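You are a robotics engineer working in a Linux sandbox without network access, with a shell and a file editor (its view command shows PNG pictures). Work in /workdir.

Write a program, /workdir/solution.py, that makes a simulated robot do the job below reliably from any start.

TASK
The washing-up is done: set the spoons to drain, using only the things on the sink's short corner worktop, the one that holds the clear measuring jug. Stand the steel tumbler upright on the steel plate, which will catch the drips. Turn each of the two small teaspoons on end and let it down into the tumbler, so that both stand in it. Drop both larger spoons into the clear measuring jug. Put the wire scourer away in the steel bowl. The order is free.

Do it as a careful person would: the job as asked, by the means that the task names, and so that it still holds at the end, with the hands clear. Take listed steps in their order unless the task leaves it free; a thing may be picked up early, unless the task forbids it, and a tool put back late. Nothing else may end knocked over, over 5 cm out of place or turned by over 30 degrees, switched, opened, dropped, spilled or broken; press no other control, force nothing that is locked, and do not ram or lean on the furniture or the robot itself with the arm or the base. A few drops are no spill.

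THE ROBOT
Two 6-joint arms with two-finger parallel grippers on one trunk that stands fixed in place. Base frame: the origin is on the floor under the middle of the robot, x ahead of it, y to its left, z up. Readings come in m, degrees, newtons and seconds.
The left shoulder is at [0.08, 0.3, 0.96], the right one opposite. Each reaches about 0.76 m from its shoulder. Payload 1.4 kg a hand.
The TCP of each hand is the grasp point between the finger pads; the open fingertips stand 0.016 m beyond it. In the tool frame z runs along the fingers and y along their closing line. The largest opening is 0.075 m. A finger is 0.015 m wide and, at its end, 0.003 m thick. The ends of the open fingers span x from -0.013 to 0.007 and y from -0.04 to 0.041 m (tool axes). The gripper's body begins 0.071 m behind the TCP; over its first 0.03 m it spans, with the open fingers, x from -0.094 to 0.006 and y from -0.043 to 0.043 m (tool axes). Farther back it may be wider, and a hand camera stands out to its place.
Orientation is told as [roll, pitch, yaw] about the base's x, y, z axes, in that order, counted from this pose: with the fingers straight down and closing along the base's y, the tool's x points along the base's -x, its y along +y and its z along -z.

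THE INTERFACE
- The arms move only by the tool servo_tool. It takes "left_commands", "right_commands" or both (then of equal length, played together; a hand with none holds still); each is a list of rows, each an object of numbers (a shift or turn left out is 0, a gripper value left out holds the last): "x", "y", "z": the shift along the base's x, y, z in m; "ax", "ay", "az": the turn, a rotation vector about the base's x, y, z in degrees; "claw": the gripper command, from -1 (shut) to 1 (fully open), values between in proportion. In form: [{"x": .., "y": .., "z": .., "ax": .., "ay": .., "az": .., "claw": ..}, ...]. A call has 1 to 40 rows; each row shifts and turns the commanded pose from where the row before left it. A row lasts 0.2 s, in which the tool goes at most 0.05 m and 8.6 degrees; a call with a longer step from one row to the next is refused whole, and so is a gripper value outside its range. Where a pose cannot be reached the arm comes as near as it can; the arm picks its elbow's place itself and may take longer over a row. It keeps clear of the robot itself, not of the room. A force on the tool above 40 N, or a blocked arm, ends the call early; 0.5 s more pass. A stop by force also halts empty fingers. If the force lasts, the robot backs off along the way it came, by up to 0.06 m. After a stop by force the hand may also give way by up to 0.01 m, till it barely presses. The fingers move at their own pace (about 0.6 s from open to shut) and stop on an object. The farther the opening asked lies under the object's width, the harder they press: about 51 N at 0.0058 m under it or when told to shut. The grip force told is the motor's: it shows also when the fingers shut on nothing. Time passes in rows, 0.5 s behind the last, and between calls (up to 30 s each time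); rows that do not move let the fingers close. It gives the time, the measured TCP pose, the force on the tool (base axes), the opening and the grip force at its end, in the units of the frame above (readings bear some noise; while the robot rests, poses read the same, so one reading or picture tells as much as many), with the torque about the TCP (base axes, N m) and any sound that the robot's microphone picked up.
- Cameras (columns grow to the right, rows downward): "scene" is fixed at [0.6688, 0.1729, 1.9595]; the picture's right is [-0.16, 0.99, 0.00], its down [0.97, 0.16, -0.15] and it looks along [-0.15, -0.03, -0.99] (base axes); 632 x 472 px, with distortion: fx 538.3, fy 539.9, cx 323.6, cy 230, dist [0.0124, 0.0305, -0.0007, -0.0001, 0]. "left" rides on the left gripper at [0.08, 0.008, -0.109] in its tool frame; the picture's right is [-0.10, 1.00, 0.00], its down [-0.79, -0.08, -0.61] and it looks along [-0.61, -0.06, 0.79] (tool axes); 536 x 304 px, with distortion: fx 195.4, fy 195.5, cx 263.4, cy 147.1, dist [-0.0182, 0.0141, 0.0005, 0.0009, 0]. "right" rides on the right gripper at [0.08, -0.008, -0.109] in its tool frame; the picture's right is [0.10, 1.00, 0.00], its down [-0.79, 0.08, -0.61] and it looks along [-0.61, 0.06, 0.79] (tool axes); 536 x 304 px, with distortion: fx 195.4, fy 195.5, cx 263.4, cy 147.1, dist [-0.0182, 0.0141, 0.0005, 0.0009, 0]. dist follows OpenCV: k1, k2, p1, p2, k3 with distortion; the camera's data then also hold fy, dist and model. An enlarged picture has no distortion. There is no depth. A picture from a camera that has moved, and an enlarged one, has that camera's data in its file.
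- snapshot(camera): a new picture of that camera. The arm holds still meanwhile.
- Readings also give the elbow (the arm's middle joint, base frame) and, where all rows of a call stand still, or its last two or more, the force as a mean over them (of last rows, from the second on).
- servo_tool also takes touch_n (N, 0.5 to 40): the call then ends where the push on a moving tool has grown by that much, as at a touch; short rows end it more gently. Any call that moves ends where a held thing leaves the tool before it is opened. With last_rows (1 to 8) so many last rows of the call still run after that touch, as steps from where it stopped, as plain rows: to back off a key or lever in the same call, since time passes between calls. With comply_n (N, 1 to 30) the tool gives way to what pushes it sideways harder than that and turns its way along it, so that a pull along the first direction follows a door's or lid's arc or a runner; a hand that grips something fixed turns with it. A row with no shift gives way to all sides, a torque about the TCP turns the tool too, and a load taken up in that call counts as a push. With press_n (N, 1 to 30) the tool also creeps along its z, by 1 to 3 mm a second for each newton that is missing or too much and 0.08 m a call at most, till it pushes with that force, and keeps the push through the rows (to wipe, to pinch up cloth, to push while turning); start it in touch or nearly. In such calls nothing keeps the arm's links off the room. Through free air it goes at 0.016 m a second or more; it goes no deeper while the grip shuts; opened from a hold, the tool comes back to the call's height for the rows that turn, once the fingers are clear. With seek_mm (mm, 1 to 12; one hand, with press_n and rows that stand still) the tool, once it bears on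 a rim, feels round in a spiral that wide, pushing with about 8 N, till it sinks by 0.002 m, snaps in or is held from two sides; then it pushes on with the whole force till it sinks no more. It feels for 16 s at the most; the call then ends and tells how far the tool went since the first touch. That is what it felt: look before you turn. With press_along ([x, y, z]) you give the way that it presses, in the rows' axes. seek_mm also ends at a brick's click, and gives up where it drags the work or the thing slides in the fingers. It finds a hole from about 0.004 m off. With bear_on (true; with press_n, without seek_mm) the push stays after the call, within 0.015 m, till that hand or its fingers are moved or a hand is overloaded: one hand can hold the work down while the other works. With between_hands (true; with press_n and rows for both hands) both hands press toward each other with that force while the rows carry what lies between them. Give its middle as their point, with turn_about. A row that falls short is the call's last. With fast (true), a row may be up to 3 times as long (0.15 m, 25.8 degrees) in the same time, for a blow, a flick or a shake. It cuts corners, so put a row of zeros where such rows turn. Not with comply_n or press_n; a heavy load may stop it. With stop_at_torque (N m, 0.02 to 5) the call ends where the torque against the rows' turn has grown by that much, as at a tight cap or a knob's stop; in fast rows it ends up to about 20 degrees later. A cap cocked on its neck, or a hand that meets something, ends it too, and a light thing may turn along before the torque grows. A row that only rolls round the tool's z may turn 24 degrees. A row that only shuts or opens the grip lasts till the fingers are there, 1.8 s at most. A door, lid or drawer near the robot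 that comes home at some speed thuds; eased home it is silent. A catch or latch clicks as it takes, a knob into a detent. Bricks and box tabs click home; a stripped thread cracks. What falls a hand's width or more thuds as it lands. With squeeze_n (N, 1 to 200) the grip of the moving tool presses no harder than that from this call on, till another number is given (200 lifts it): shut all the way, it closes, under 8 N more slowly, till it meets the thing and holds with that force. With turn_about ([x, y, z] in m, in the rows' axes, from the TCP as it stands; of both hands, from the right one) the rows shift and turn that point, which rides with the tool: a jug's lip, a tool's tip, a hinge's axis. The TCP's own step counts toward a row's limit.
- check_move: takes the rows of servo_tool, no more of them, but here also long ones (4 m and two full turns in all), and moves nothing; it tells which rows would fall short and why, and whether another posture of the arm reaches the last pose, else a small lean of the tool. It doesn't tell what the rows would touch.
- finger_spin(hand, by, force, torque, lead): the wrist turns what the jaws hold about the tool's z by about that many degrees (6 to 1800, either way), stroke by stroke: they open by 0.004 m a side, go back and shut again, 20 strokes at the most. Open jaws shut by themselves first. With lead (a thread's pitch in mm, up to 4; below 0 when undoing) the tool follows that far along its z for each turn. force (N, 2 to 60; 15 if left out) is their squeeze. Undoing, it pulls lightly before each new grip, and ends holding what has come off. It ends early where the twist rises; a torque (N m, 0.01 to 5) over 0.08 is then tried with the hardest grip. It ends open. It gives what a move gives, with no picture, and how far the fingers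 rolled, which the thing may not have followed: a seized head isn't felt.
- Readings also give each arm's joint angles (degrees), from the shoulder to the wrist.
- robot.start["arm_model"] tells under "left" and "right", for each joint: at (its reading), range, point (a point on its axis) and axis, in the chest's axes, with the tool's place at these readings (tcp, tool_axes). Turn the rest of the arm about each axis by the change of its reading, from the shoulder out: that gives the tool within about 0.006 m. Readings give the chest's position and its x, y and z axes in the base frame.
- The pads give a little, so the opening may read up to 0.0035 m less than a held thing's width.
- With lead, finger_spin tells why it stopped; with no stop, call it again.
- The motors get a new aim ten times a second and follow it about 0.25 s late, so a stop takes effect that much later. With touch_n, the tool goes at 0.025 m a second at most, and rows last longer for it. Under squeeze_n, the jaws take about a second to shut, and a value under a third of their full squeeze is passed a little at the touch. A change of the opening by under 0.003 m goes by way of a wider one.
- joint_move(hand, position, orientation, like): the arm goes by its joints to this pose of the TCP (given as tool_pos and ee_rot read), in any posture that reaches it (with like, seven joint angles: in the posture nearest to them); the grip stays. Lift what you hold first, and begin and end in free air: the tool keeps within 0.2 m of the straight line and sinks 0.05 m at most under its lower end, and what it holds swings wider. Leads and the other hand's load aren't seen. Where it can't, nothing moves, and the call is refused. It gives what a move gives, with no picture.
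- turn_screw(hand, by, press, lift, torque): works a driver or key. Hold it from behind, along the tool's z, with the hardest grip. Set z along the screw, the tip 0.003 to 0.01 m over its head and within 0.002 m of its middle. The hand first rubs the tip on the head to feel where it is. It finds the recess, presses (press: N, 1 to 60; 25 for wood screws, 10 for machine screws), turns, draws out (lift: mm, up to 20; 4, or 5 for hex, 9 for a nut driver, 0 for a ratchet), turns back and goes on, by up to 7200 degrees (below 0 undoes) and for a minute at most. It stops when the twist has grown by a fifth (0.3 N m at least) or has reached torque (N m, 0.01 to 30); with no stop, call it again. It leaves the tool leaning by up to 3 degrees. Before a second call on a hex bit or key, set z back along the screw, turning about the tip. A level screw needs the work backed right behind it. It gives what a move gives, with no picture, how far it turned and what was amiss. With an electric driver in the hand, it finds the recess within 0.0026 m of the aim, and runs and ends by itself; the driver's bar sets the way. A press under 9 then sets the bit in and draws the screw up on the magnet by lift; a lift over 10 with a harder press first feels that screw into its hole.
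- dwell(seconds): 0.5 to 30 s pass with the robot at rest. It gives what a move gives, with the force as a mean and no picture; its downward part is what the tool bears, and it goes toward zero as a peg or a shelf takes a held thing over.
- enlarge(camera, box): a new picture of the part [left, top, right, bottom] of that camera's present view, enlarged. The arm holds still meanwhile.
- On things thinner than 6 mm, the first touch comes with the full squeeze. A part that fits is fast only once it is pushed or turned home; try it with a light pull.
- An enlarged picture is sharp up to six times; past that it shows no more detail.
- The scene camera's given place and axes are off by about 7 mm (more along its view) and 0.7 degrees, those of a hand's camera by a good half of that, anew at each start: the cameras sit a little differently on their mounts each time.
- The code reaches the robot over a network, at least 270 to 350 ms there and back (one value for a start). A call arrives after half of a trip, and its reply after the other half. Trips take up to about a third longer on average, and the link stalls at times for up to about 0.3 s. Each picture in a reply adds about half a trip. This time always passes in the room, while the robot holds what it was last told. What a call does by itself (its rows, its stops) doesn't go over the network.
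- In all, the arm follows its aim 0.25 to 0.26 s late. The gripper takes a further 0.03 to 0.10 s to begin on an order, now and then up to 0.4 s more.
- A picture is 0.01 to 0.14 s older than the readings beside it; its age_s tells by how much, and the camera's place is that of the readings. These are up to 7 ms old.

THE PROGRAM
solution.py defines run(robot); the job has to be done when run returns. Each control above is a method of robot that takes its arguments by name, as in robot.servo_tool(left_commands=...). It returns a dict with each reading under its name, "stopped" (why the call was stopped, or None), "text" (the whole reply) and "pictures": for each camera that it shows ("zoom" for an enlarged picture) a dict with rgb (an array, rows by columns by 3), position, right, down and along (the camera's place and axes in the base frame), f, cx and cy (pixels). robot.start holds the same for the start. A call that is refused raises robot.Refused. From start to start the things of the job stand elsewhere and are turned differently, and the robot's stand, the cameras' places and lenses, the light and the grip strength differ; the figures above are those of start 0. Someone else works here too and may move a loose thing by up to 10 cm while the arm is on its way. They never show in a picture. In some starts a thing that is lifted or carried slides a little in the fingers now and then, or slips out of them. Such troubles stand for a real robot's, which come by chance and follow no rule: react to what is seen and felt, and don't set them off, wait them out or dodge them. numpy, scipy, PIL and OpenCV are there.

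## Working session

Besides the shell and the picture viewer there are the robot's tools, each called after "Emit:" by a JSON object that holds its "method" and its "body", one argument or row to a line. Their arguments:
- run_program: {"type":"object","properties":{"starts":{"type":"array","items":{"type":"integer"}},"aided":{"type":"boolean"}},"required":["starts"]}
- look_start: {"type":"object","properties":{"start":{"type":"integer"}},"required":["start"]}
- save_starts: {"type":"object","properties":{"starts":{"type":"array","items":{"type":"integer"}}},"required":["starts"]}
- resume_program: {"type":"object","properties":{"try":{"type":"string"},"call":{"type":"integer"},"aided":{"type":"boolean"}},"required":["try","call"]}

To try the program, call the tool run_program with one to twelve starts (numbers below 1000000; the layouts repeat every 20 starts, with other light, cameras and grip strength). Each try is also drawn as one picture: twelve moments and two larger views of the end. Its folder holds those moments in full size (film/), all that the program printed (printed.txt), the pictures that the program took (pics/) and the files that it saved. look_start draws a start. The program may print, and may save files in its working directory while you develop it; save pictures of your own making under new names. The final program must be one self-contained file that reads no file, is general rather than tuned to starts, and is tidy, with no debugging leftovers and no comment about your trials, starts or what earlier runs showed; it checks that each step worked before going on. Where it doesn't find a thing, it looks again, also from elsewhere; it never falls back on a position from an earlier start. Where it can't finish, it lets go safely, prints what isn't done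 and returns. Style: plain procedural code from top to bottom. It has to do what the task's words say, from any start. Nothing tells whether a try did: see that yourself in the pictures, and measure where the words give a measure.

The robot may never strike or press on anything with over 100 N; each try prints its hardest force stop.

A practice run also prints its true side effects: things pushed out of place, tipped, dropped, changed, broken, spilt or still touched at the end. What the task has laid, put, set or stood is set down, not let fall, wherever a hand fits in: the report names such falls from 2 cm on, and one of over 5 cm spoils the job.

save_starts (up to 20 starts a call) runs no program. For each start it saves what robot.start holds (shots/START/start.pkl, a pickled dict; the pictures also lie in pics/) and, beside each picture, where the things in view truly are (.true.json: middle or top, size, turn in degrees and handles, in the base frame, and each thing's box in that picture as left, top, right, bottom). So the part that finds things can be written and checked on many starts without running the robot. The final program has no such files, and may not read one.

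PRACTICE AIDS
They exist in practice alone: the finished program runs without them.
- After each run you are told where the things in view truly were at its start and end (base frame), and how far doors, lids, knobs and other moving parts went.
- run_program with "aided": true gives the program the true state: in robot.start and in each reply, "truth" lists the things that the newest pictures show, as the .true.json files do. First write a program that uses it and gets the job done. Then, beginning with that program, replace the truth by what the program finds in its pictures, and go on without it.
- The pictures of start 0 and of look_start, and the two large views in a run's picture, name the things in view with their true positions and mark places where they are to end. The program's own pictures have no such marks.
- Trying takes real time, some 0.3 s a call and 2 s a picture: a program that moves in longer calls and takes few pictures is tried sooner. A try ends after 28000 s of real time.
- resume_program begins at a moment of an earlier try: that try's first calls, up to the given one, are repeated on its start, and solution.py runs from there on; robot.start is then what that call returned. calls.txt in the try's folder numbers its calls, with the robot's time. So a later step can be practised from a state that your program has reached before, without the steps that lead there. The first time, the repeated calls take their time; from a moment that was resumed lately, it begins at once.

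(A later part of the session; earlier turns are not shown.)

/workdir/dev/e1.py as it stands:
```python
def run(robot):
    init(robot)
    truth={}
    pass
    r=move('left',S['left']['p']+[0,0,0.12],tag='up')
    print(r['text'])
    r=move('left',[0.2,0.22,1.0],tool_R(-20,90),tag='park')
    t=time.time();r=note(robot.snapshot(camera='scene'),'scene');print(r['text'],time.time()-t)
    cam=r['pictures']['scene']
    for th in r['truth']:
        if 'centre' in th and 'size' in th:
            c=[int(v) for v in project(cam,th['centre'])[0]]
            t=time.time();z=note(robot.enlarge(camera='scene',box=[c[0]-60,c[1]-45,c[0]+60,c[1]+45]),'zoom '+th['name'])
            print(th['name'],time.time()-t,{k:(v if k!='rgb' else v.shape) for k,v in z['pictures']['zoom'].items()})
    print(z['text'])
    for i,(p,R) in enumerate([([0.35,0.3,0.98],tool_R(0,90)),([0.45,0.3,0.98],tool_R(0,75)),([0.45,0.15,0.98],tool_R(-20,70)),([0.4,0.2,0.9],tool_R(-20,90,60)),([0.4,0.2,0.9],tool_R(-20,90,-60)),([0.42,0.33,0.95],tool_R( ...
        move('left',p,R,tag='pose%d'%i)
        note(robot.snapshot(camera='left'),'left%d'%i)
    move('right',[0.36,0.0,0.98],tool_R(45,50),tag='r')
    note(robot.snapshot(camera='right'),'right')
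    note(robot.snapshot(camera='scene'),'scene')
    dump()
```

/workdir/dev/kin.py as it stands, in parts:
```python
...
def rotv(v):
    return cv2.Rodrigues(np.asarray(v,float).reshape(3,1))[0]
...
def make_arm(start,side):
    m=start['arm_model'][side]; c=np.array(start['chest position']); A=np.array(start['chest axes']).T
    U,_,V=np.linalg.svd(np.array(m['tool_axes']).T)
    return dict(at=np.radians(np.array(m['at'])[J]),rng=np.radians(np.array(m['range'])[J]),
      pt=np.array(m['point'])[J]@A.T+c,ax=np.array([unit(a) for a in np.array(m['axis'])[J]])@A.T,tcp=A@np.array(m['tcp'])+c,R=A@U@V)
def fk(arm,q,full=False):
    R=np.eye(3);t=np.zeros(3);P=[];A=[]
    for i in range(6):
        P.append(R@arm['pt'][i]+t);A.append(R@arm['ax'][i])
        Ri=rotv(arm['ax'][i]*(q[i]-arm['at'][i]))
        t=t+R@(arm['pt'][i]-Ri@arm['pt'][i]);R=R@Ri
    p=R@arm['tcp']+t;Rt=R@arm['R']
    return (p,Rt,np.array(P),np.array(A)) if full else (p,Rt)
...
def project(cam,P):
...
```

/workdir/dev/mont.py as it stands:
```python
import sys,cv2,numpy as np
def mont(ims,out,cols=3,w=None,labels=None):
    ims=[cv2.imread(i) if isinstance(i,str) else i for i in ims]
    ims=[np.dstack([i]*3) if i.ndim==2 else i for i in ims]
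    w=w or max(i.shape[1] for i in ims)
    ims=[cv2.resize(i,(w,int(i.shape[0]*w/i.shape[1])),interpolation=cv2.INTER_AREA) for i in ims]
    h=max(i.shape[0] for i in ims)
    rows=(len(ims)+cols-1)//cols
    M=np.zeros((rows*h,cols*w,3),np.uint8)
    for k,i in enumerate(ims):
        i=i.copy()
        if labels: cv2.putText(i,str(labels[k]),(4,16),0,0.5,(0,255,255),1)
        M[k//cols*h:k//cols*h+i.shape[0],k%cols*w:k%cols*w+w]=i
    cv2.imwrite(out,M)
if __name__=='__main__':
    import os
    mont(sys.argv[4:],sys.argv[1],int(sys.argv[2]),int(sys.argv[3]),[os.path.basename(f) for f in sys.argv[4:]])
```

View /workdir/view/a.png

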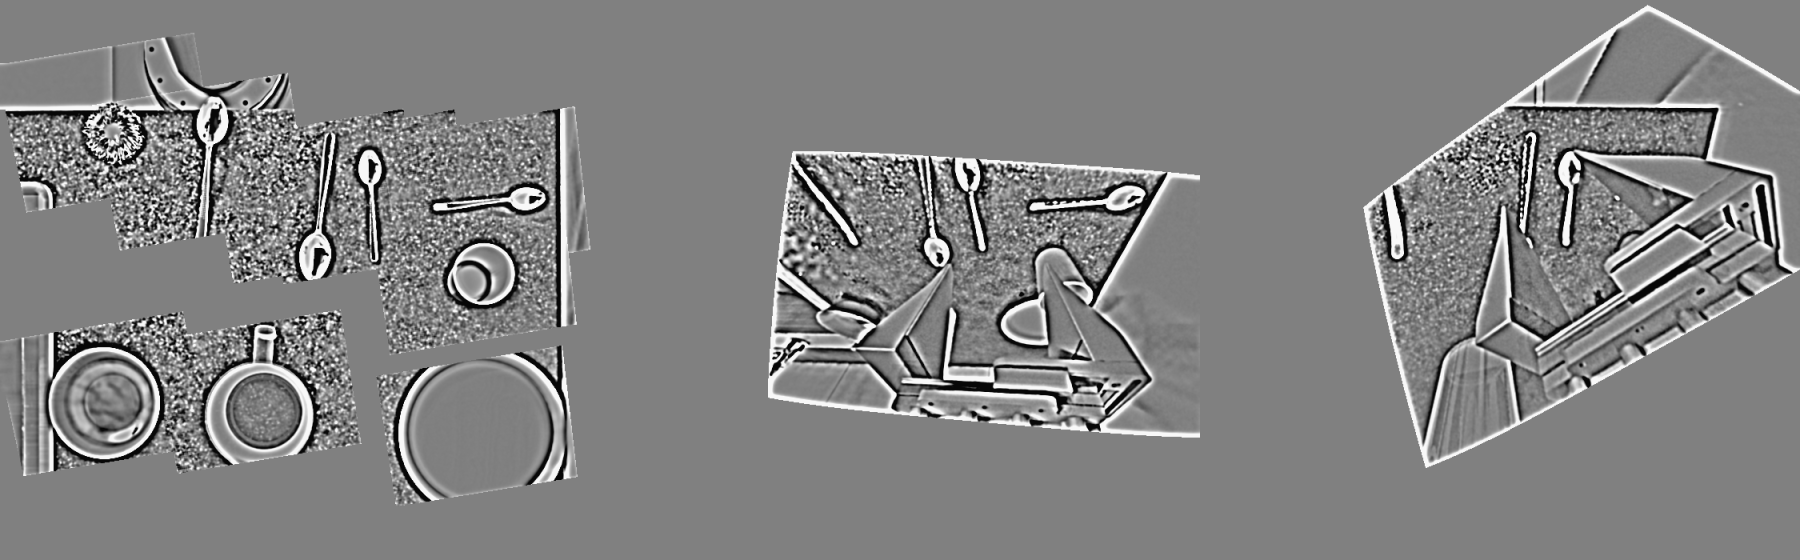

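```bash
cd /workdir; cat > dev/t_match.py <<'EOF'
import sys; sys.path.insert(0,'dev')
from kin import *
from mont import mont
import pickle
np.set_printoptions(precision=4,suppress=True)
L=pickle.load(open('runs/004_start0/log.pkl','rb'))
RES=0.001; X0,Y0,NX,NY=0.2,-0.2,700,750
gx,gy=np.meshgrid(X0+RES*np.arange(NX),Y0+RES*np.arange(NY),indexing='ij')
G=np.c_[gx.ravel(),gy.ravel(),np.full(gx.size,0.82)]
def ortho(cam,blur=0,hand=False):
    uv=project(cam,G).astype(np.float32).reshape(NX,NY,2)
    dep=((G-cam['position'])@cam['along']).reshape(NX,NY)
    im=cam['rgb'].astype(np.float32).mean(2)
    if blur: im=cv2.GaussianBlur(im,(0,0),blur)
    h,w=im.shape
    m=np.ones((h,w),np.uint8)
    if hand: cv2.fillPoly(m,[np.array([[205,110],[325,105],[455,235],[420,304],[130,304],[95,230]])],0)
    ok=(cv2.remap(m,uv[...,0],uv[...,1],cv2.INTER_NEAREST)>0)&(dep>0.03)
    return cv2.remap(im,uv[...,0],uv[...,1],cv2.INTER_CUBIC),ok
def hp(im,ok):
    l=np.log(np.clip(im,5,None)+5)
    s=cv2.GaussianBlur(l,(0,0),1.0)
    c=np.abs(cv2.GaussianBlur(l,(0,0),1.5)-cv2.GaussianBlur(l,(0,0),5))
    ok=cv2.erode((ok&(c<0.2)&(im<130)).astype(np.uint8),np.ones((7,7))).astype(np.float32)
    d=(s-cv2.GaussianBlur(l*ok,(0,0),4)/(cv2.GaussianBlur(ok,(0,0),4)+1e-3))*ok
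    d/=np.sqrt(cv2.GaussianBlur(d*d,(0,0),8)/(cv2.GaussianBlur(ok,(0,0),8)+1e-3)+1e-5)
    return (np.clip(d,-2.5,2.5)).astype(np.float32),ok>0
M=np.zeros((NX,NY),np.float32);OK=np.zeros((NX,NY),bool)
for t,r in L:
    if t.startswith('zoom'):
        h,ok=hp(*ortho(r['pictures']['zoom'],0.8))
        M[ok&~OK]=h[ok&~OK];OK|=ok
out=[np.uint8(128+M*50)[100:450,300:700]]
def setpose(cam,rvec,tvec):
    R=cv2.Rodrigues(rvec)[0];c=dict(cam);c['right'],c['down'],c['along']=R;c['position']=(-R.T@tvec).ravel();return c
from scipy.optimize import least_squares
for t,r in L:
    if t.startswith('left'):
        cam=cam0=r['pictures']['left']
        tcp0=np.array([x for x in L[:[id(y[1]) for y in L].index(id(r))] if 'left_tool_pos' in x[1]][-1][1]['left_tool_pos'])
        def mk(x):
            R=rotv(x[3:]);c=dict(cam0);c['position']=tcp0+x[:3]+R@(cam0['position']-tcp0)
            for k in('right','down','along'): c[k]=R@cam0[k]
            return c
        x=np.zeros(6)
        for it,(rad,ps) in enumerate([(35,20),(20,20),(10,16),(4,14)]):
            H,ok=hp(*ortho(cam,hand=True))
            dist=np.linalg.norm(G-cam['position'],axis=1).reshape(NX,NY)
            A=[];B=[];sc=[]
            for i in range(ps+rad,NX-ps-rad,12):
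                for j in range(ps+rad,NY-ps-rad,12):
                    if dist[i,j]>0.33 or ok[i-ps:i+ps,j-ps:j+ps].mean()<0.6 or not OK[i,j]: continue
                    m=cv2.matchTemplate(M[i-ps-rad:i+ps+rad+1,j-ps-rad:j+ps+rad+1],H[i-ps:i+ps+1,j-ps:j+ps+1],cv2.TM_CCORR)/(2*ps+1)**2
                    _,v,_,(b,a)=cv2.minMaxLoc(m)
                    if v>0.1 and 0<a<2*rad and 0<b<2*rad:
                        da=0.5*(m[a-1,b]-m[a+1,b])/(m[a-1,b]-2*v+m[a+1,b]);db=0.5*(m[a,b-1]-m[a,b+1])/(m[a,b-1]-2*v+m[a,b+1])
                        A.append(project(cam,[gx[i,j],gy[i,j],0.82])[0]);B.append([gx[i,j]+(a+da-rad)*RES,gy[i,j]+(b+db-rad)*RES,0.82]);sc.append(v)
            A=np.array(A);B=np.array(B)
            if len(A)<8: print(t,'few');break
            for fs in (10,3,1):
                x=least_squares(lambda x:np.r_[(project(mk(x),B)-A).ravel(),x[:3]/0.02,x[3:]/0.08],x,loss='cauchy',f_scale=fs).x
            cam=mk(x);e=np.linalg.norm(project(cam,B)-A,axis=1);inl=e<1.5
            print(t,it,len(A),inl.sum(),'ncc %.2f'%np.median(np.array(sc)[inl]),'dTCP',np.round(x[:3]*1000,1),'drot',np.round(np.degrees(x[3:]),2))
        if t in('left1','left4'): out.append(np.uint8(128+H*50)[100:450,300:700])
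mont(out,'view/a.png',3,600)
EOF
python3 dev/t_match.py
```

```text
left0 0 104 104 ncc 0.59 dTCP [ 9.6 -0.4 -9.4] drot [0.34 3.78 0.29]
left0 1 114 114 ncc 0.66 dTCP [14.9 -0.4 -9.1] drot [0.37 5.74 0.28]
left0 2 113 113 ncc 0.70 dTCP [16.  -0.4 -9. ] drot [0.37 6.14 0.27]
left0 3 118 118 ncc 0.72 dTCP [16.2 -0.4 -9. ] drot [0.37 6.24 0.27]
left1 0 132 132 ncc 0.48 dTCP [ 11.6   0.2 -14.3] drot [0.21 5.89 0.42]
left1 1 161 161 ncc 0.66 dTCP [ 13.4  -0.1 -14.4] drot [0.34 6.54 0.42]
left1 2 180 180 ncc 0.70 dTCP [ 13.5  -0.1 -14.4] drot [0.33 6.57 0.4 ]
left1 3 172 172 ncc 0.74 dTCP [ 13.5  -0.  -14.4] drot [0.33 6.6  0.4 ]
left2 0 106 103 ncc 0.47 dTCP [ 15.3  11.7 -16.2] drot [2.53 5.31 0.76]
left2 1 173 173 ncc 0.66 dTCP [ 17.   10.8 -16.4] drot [2.84 5.89 0.75]
left2 2 186 186 ncc 0.65 dTCP [ 17.1  10.8 -16.4] drot [2.87 5.96 0.74]
left2 3 187 187 ncc 0.70 dTCP [ 17.1  10.7 -16.4] drot [2.87 5.93 0.75]
left3 0 49 21 ncc 0.49 dTCP [ 7.1 23.  -6.5] drot [-10.21   2.56   1.16]
left3 1 65 31 ncc 0.45 dTCP [ 5.7 18.2 -9.1] drot [-6.85  1.67  1.25]
left3 2 64 35 ncc 0.54 dTCP [ 6.6 15.6 -9.6] drot [-4.77  2.19  1.18]
left3 3 65 47 ncc 0.51 dTCP [ 6.5 16.9 -9. ] drot [-5.73  2.19  1.05]
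left4 0 133 126 ncc 0.47 dTCP [ 14.7  10.4 -10.1] drot [1.89 5.97 0.21]
left4 1 146 146 ncc 0.65 dTCP [ 14.8  10.2 -10.3] drot [1.98 6.02 0.23]
left4 2 147 147 ncc 0.68 dTCP [ 14.9  10.3 -10.4] drot [1.98 6.03 0.22]
left4 3 156 156 ncc 0.70 dTCP [ 14.8  10.2 -10.4] drot [2.   6.   0.23]
left5 0 104 11 ncc 0.24 dTCP [-18.8  -2.1 -35.1] drot [ -1.06 -13.7    0.91]
left5 1 177 18 ncc 0.24 dTCP [-17.8  -0.3 -35.1] drot [ -2.19 -13.22   0.78]
left5 2 122 29 ncc 0.24 dTCP [-20.7  -0.7 -34.8] drot [ -2.22 -13.5    1.59]
left5 3 88 49 ncc 0.22 dTCP [-19.6   0.  -34.6] drot [ -2.48 -13.26   1.26]
left6 0 125 4 ncc 0.17 dTCP [-59.6  13.1  16. ] drot [ 0.36  0.48 -1.39]
left6 1 100 12 ncc 0.20 dTCP [-61.2  42.4  12.5] drot [ -0.98  -1.81 -10.69]
left6 2 103 27 ncc 0.19 dTCP [-63.4  40.   14.5] drot [ -0.64  -1.58 -10.35]
left6 3 56 34 ncc 0.20 dTCP [-62.7  41.3  14.2] drot [ -0.8   -1.61 -10.69]
```

View /workdir/view/a.png

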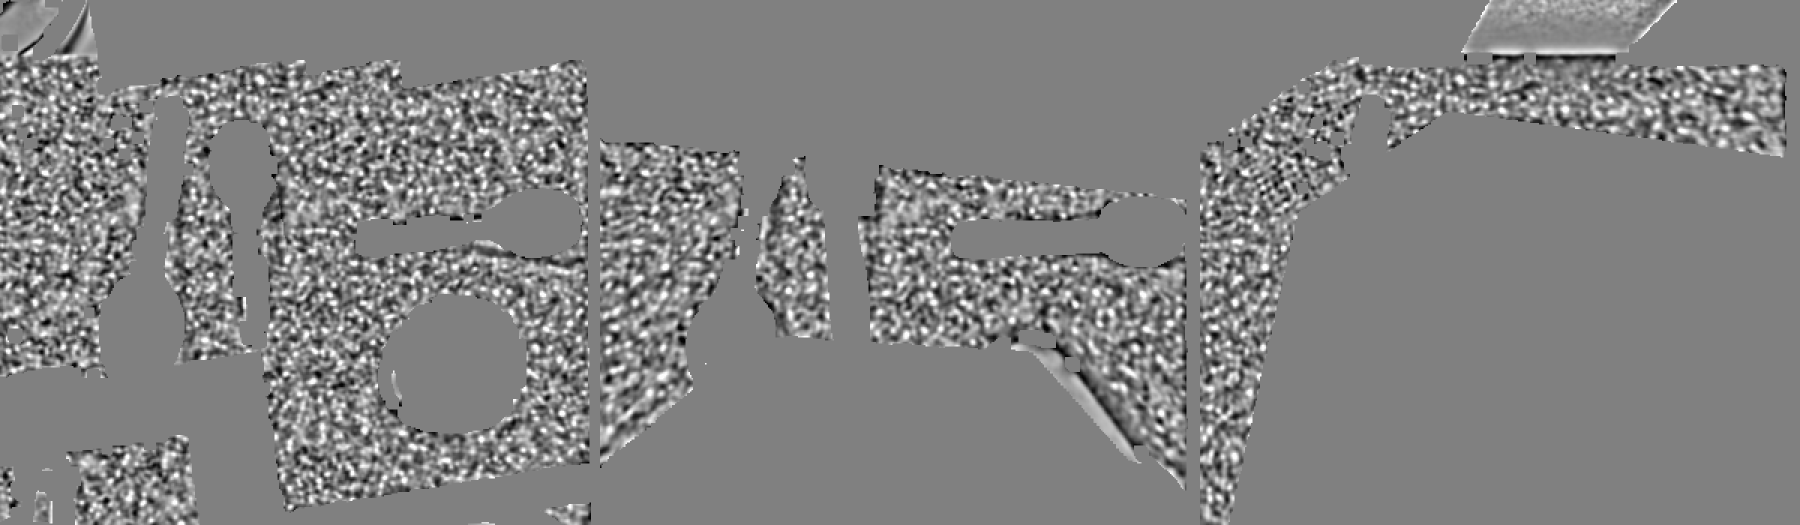

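```bash
cd /workdir; cat > dev/kin2.py <<'EOF'
import numpy as np, cv2
from scipy.spatial.transform import Rotation
np.set_printoptions(precision=4,suppress=True,linewidth=160)
def unit(v):
    v=np.asarray(v,float); return v/np.linalg.norm(v,axis=-1,keepdims=True)
def turn(v):
    return Rotation.from_rotvec(v).as_matrix()
def turn_of(R):
    return Rotation.from_matrix(R).as_rotvec()
def about(axis,a):
    a=np.asarray(a,float); c,s=np.cos(a),np.sin(a); i,j=[(1,2),(2,0),(0,1)][axis]
    R=np.zeros(a.shape+(3,3)); R[...,axis,axis]=1; R[...,i,i]=c; R[...,j,j]=c; R[...,j,i]=s; R[...,i,j]=-s
    return R
DOWN=np.diag([-1.,1.,-1.])
def attitude(heading,pitch,roll=0.):
    return about(2,np.radians(heading))@about(1,np.radians(90.+np.asarray(pitch)))@about(2,np.radians(roll))
BASE={'left':np.array([0.06,0.3,0.96]),'right':np.array([0.06,-0.3,0.96])}
def joints_from(side,reading):
    a=np.radians(reading); s=1 if side=='left' else -1
    return np.array([-s*a[0],a[1],a[3],a[4],s*(a[5]-np.pi/2),-s*a[6]])
def chain(side,q):
    q=np.asarray(q,float)
    R1=about(2,q[...,0]); R2=R1@about(1,q[...,1]); R3=R2@about(1,q[...,2]); R4=R3@about(1,q[...,3])
    R5=R4@about(0,-q[...,4]); R6=R5@about(2,q[...,5])
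    p2=BASE[side]+R1@[0.02,0,0]; p3=p2+R2@[0,0,0.264]; p4=p3+R3@[-0.06,0,0.245]; p5=p4+R4@[0,0,0.0739]
    p6=p5+R6@[0.044,0,0.1664]
    return (p2,p3,p4,p5,p6),(R1,R2,R3,R4,R5,R6)
def forward(side,q):
    P,R=chain(side,q); return P[-1],R[-1]
def inverse(side,p,R):
    p=np.asarray(p,float); w=p-R@[0.044,0,0.1664]-BASE[side]
    q1=np.arctan2(w[...,1],w[...,0]); L=np.swapaxes(about(2,q1),-1,-2)@R
    pitch=np.arctan2(L[...,0,2],L[...,2,2])%(2*np.pi); q5=np.arcsin(np.clip(L[...,1,2],-1,1)); q6=np.arctan2(L[...,1,0],L[...,1,1])
    r=np.hypot(w[...,0],w[...,1])-0.02-0.0739*np.sin(pitch); h=w[...,2]-0.0739*np.cos(pitch)
    a,b=0.264,np.hypot(0.06,0.245); c=(r*r+h*h-a*a-b*b)/(2*a*b)
    bend=np.arccos(np.clip(c,-1,1)); q2=np.arctan2(r,h)-np.arctan2(b*np.sin(bend),a+b*np.cos(bend)); q3=bend+np.arctan2(0.06,0.245)
    return np.stack([q1,q2,q3,pitch-q2-q3,q5,q6],-1),c<1
def project(cam,P):
    P=np.asarray(P,float)-cam['position']
    z=P@cam['along'];x=P@cam['right']/z;y=P@cam['down']/z
    if 'dist' in cam:
        k1,k2,p1,p2,k3=cam['dist'];r2=x*x+y*y;s=1+k1*r2+k2*r2**2+k3*r2**3
        x,y=x*s+2*p1*x*y+p2*(r2+2*x*x),y*s+p1*(r2+2*y*y)+2*p2*x*y
    return np.stack([cam['f']*x+cam['cx'],cam.get('fy',cam['f'])*y+cam['cy']],-1)
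def rpy_to_R(rpy):
    return Rotation.from_euler('xyz',rpy,degrees=True).as_matrix()@DOWN
EOF
python3 - <<'EOF'
import sys; sys.path.insert(0,'dev')
from kin2 import *
import pickle
L=pickle.load(open('runs/004_start0/log.pkl','rb'))
for t,r in L:
  if 'clock' in r and t in('start','park','pose3','pose4','pose6','r'):
    for s in('left','right'):
        q=joints_from(s,r[s+'_joint angles']);p,R=forward(s,q)
        print(t,s,np.round((p-r[s+'_tool_pos'])*1000,1),np.round(np.degrees(turn_of(R@rpy_to_R(r[s+'_ee_rot']).T)),2),np.round(np.degrees(inverse(s,p,R)[0]-q),3))
print(attitude(0,90),attitude(0,0))
for s in('left','right'):
    q=np.radians([20,30,80,40,35,50]);p,R=forward(s,q);print(np.degrees(inverse(s,p,R)[0]))
import kin
d=L[0][1]
for s in('left','right'):
    arm=kin.make_arm(d,s); a=[20,30,0,80,40,125,50]
    p,R=kin.fk(arm,np.radians(a)[kin.J]); p2,R2=forward(s,joints_from(s,a)); print(p-p2,np.degrees(turn_of(R@R2.T)))
EOF
```

```text
start left [-0.1 -0.   0.2] [ 0.  -0.1  0. ] [ 0. -0.  0.  0. -0.  0.]
start right [ 0.1 -0.1  0.2] [-0. -0. -0.] [ 0. -0.  0.  0. -0.  0.]
park left [0.3 0.1 0.1] [-0.04 -0.11  0.1 ] [-0. -0.  0. -0.  0. -0.]
park right [0.1 0.3 0.2] [-0.  -0.   0.1] [-0. -0.  0.  0.  0. -0.]
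pose3 left [ 0.3 -0.2 -0.1] [-0.01  0.02 -0.  ] [ 0. -0.  0. -0.  0.  0.]
pose3 right [ 0.1 -0.3  0.2] [-0. -0. -0.] [ 0. -0.  0.  0. -0.  0.]
pose4 left [ 0.3 -0.3 -0.3] [-0.06 -0.04  0.  ] [ 0. -0.  0. -0.  0. -0.]
pose4 right [ 0.2 -0.3  0.2] [-0. -0. -0.] [ 0. -0.  0.  0. -0.  0.]
pose6 left [0.3 0.1 0.6] [-0.   -0.1  -0.05] [-0.  0.  0.  0.  0. -0.]
pose6 right [ 0.2 -0.3  0.2] [-0. -0. -0.] [ 0. -0.  0.  0. -0.  0.]
r left [ 0.  -0.2  0.4] [-0.   -0.1  -0.05] [-0.  0.  0.  0.  0. -0.]
r right [ 0.1  0.1 -0. ] [0.05 0.05 0.08] [-0. -0. -0.  0.  0.  0.]
[[-1.  0.  0.]
 [ 0.  1.  0.]
 [-0.  0. -1.]] [[ 0.  0.  1.]
 [ 0.  1.  0.]
 [-1.  0.  0.]]
[20. 30. 80. 40. 35. 50.]
[20. 30. 80. 40. 35. 50.]
[ 0.     -0.0001 -0.    ] [-0.0048  0.0011  0.006 ]
[ 0.      0.     -0.0002] [ 0.0047 -0.0015 -0.0008]
```

```bash
cd /workdir; cat > dev/mv2.py <<'EOF'
import pickle,time
S={}
LOG=[]
def note(r,tag=''):
    if 'clock' in r: S['last']=r
    LOG.append((tag,dict(r,state={k:v for k,v in S['last'].items() if k not in('pictures','text','truth','arm_model')})))
    return r
def init(robot):
    S['robot']=robot
    note(robot.start,'start')
    for s in ('left','right'):
        S[s]=dict(q=joints_from(s,robot.start[s+'_joint angles']))
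def meas(s):
    r=S['last']; return np.array(r[s+'_tool_pos']),rpy_to_R(r[s+'_ee_rot'])
def play(s,qs,claw=None,tag='',**kw):
    h=S[s];p0,R0=forward(s,h['q']);rows=[]
    for q in qs:
        p,R=forward(s,q);d=p-p0;w=np.degrees(turn_of(R@R0.T));p0,R0=p,R
        rows.append(dict(zip(('x','y','z','ax','ay','az'),map(float,np.r_[d,w]))))
        if claw is not None: rows[-1]['claw']=claw
    t=time.time()
    for i in range(0,len(rows),40):
        r=note(S['robot'].servo_tool(**{s+'_commands':rows[i:i+40]},**kw),tag)
        if r['stopped']: break
    qm=joints_from(s,r[s+'_joint angles'])
    h['q']=qm if r['stopped'] else np.array(qs[-1])
    mp,mR=meas(s)
    print(tag,'err',np.round((mp-p0)*1000,1),'dq',np.round(np.degrees(qm-qs[-1]),1),'q',np.round(np.degrees(qm)),'F',r[s+'_ft_force'],'w',r[s+'_gripper_width'],r[s+'_gripper_force'],r['stopped'],'t',r['clock'])
    return r
def jmove(s,p,R,claw=None,tag='',step=0.035,**kw):
    q1,ok=inverse(s,p,R);q0=S[s]['q'];assert ok,tag
    n=1
    while True:
        qs=q0+np.linspace(0,1,n+1)[:,None]*(q1-q0);P,Rs=forward(s,qs)
        if np.linalg.norm(np.diff(P,axis=0),axis=1).max()<step and np.linalg.norm(turn_of(Rs[1:]@np.swapaxes(Rs[:-1],1,2)),axis=1).max()<np.radians(7.5): break
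        n+=1
    return play(s,qs[1:],claw,tag,**kw)
def lmove(s,p,R=None,claw=None,tag='',step=0.02,**kw):
    p0,R0=forward(s,S[s]['q']);R=R0 if R is None else R;w=turn_of(R@R0.T);p=np.array(p,float)
    n=int(max(1,np.ceil(np.linalg.norm(p-p0)/step),np.ceil(np.degrees(np.linalg.norm(w))/6)))
    qs=[inverse(s,p0+(p-p0)*t,turn(w*t)@R0)[0] for t in np.linspace(0,1,n+1)[1:]]
    return play(s,qs,claw,tag,**kw)
def pol(s,az,r,z):
    return np.array([BASE[s][0]+r*np.cos(np.radians(az)),BASE[s][1]+r*np.sin(np.radians(az)),z])
def snap(c,tag=''):
    return note(S['robot'].snapshot(camera=c),tag or c)['pictures'][c]
def zoom(c,box,tag='zoom'):
    return note(S['robot'].enlarge(camera=c,box=[int(round(v)) for v in box]),tag)['pictures']['zoom']
def zoom_at(P,half=60,tag='zoom'):
    c=project(S['robot'].start['pictures']['scene'],P)
    c=np.clip(c,[half,half*.75],[632-half,472-half*.75])
    return zoom('scene',[c[0]-half,c[1]-half*.75,c[0]+half,c[1]+half*.75],tag)
def park_both():
    p,R=forward('left',S['left']['q'])
    lmove('left',p+[0,0,0.07],tag='up')
    jmove('left',pol('left',-68,0.22,1.03),attitude(-68,75),tag='park')
    jmove('right',pol('right',-30,0.22,1.03),attitude(-30,75),tag='park')
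def tiles():
    cam=snap('scene')
    gx,gy=np.meshgrid(np.arange(0.24,0.92,0.02),np.arange(-0.18,0.64,0.02))
    uv=project(cam,np.c_[gx.ravel(),gy.ravel(),np.full(gx.size,0.82)])
    lo=np.maximum(uv.min(0),0);hi=np.minimum(uv.max(0),[632,472])
    w,h=240,180
    for u in np.linspace(lo[0],hi[0]-w,int(np.ceil((hi[0]-lo[0]-10)/(w-10)))):
        for v in np.linspace(lo[1],hi[1]-h,int(np.ceil((hi[1]-lo[1]-10)/(h-10)))):
            if ((uv>[u,v])&(uv<[u+w,v+h])).all(1).sum()>10: zoom('scene',[u,v,u+w,v+h],'tile')
def dump(name='log.pkl'):
    pickle.dump(LOG,open(name,'wb'))
EOF
cat > dev/e2.py <<'EOF'
def run(robot):
    init(robot)
    park_both()
    tiles()
    rng=np.random.default_rng(1)
    s='left'
    poses=[(-30,0.3,0.98,80,0),(-10,0.33,0.98,80,60),(0,0.38,0.97,85,0),(-20,0.4,0.98,80,-70),(-40,0.42,0.98,75,0),(-30,0.42,0.98,75,90),(-15,0.36,0.99,60,0),(-10,0.45,1.0,60,-40),(-25,0.52,1.06,55,0),(-15,0.58,1.06,50,-90),(-25,0.6,1.06,45,90),(-10,0.66,1.08,30,-90),(-20,0.68,1.08,20,90),(-20,0.7,1.08,10,-100),(-20,0.5,1.08,30,-90),(-20,0.42,1.0,65,0),(-20,0.35,0.97,85,-30),(-35,0.3,0.97,85,30)]
    for i,(az,r,z,th,roll) in enumerate(poses):
        jmove(s,pol(s,az,r,z),attitude(az,th,roll),tag='p%d'%i)
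        snap(s,'cal')
    for i,(az,r,z,tilt,roll) in enumerate([(-25,0.38,0.98,25,90),(-25,0.38,0.98,-25,-90),(-25,0.36,0.97,-15,0)]):
        R=turn(np.radians(tilt)*np.array([np.cos(np.radians(az)),np.sin(np.radians(az)),0]))@attitude(az,80,roll)
        jmove(s,pol(s,az,r,z),R,tag='t%d'%i)
        snap(s,'cal')
    jmove('left',pol('left',-68,0.22,1.03),attitude(-68,75),tag='park')
    s='right'
    for i,(az,r,z,th,roll) in enumerate([(25,0.35,0.99,80,0),(35,0.42,0.98,75,0),(35,0.42,0.98,75,-60),(30,0.45,0.99,70,40),(30,0.55,1.02,55,0),(25,0.62,1.05,40,90)]):
        jmove(s,pol(s,az,r,z),attitude(az,th,roll),tag='r%d'%i)
        snap(s,'cal')
    dump()
EOF
cat dev/kin2.py dev/mv2.py dev/e2.py > solution.py
```

```text
(no output)
```

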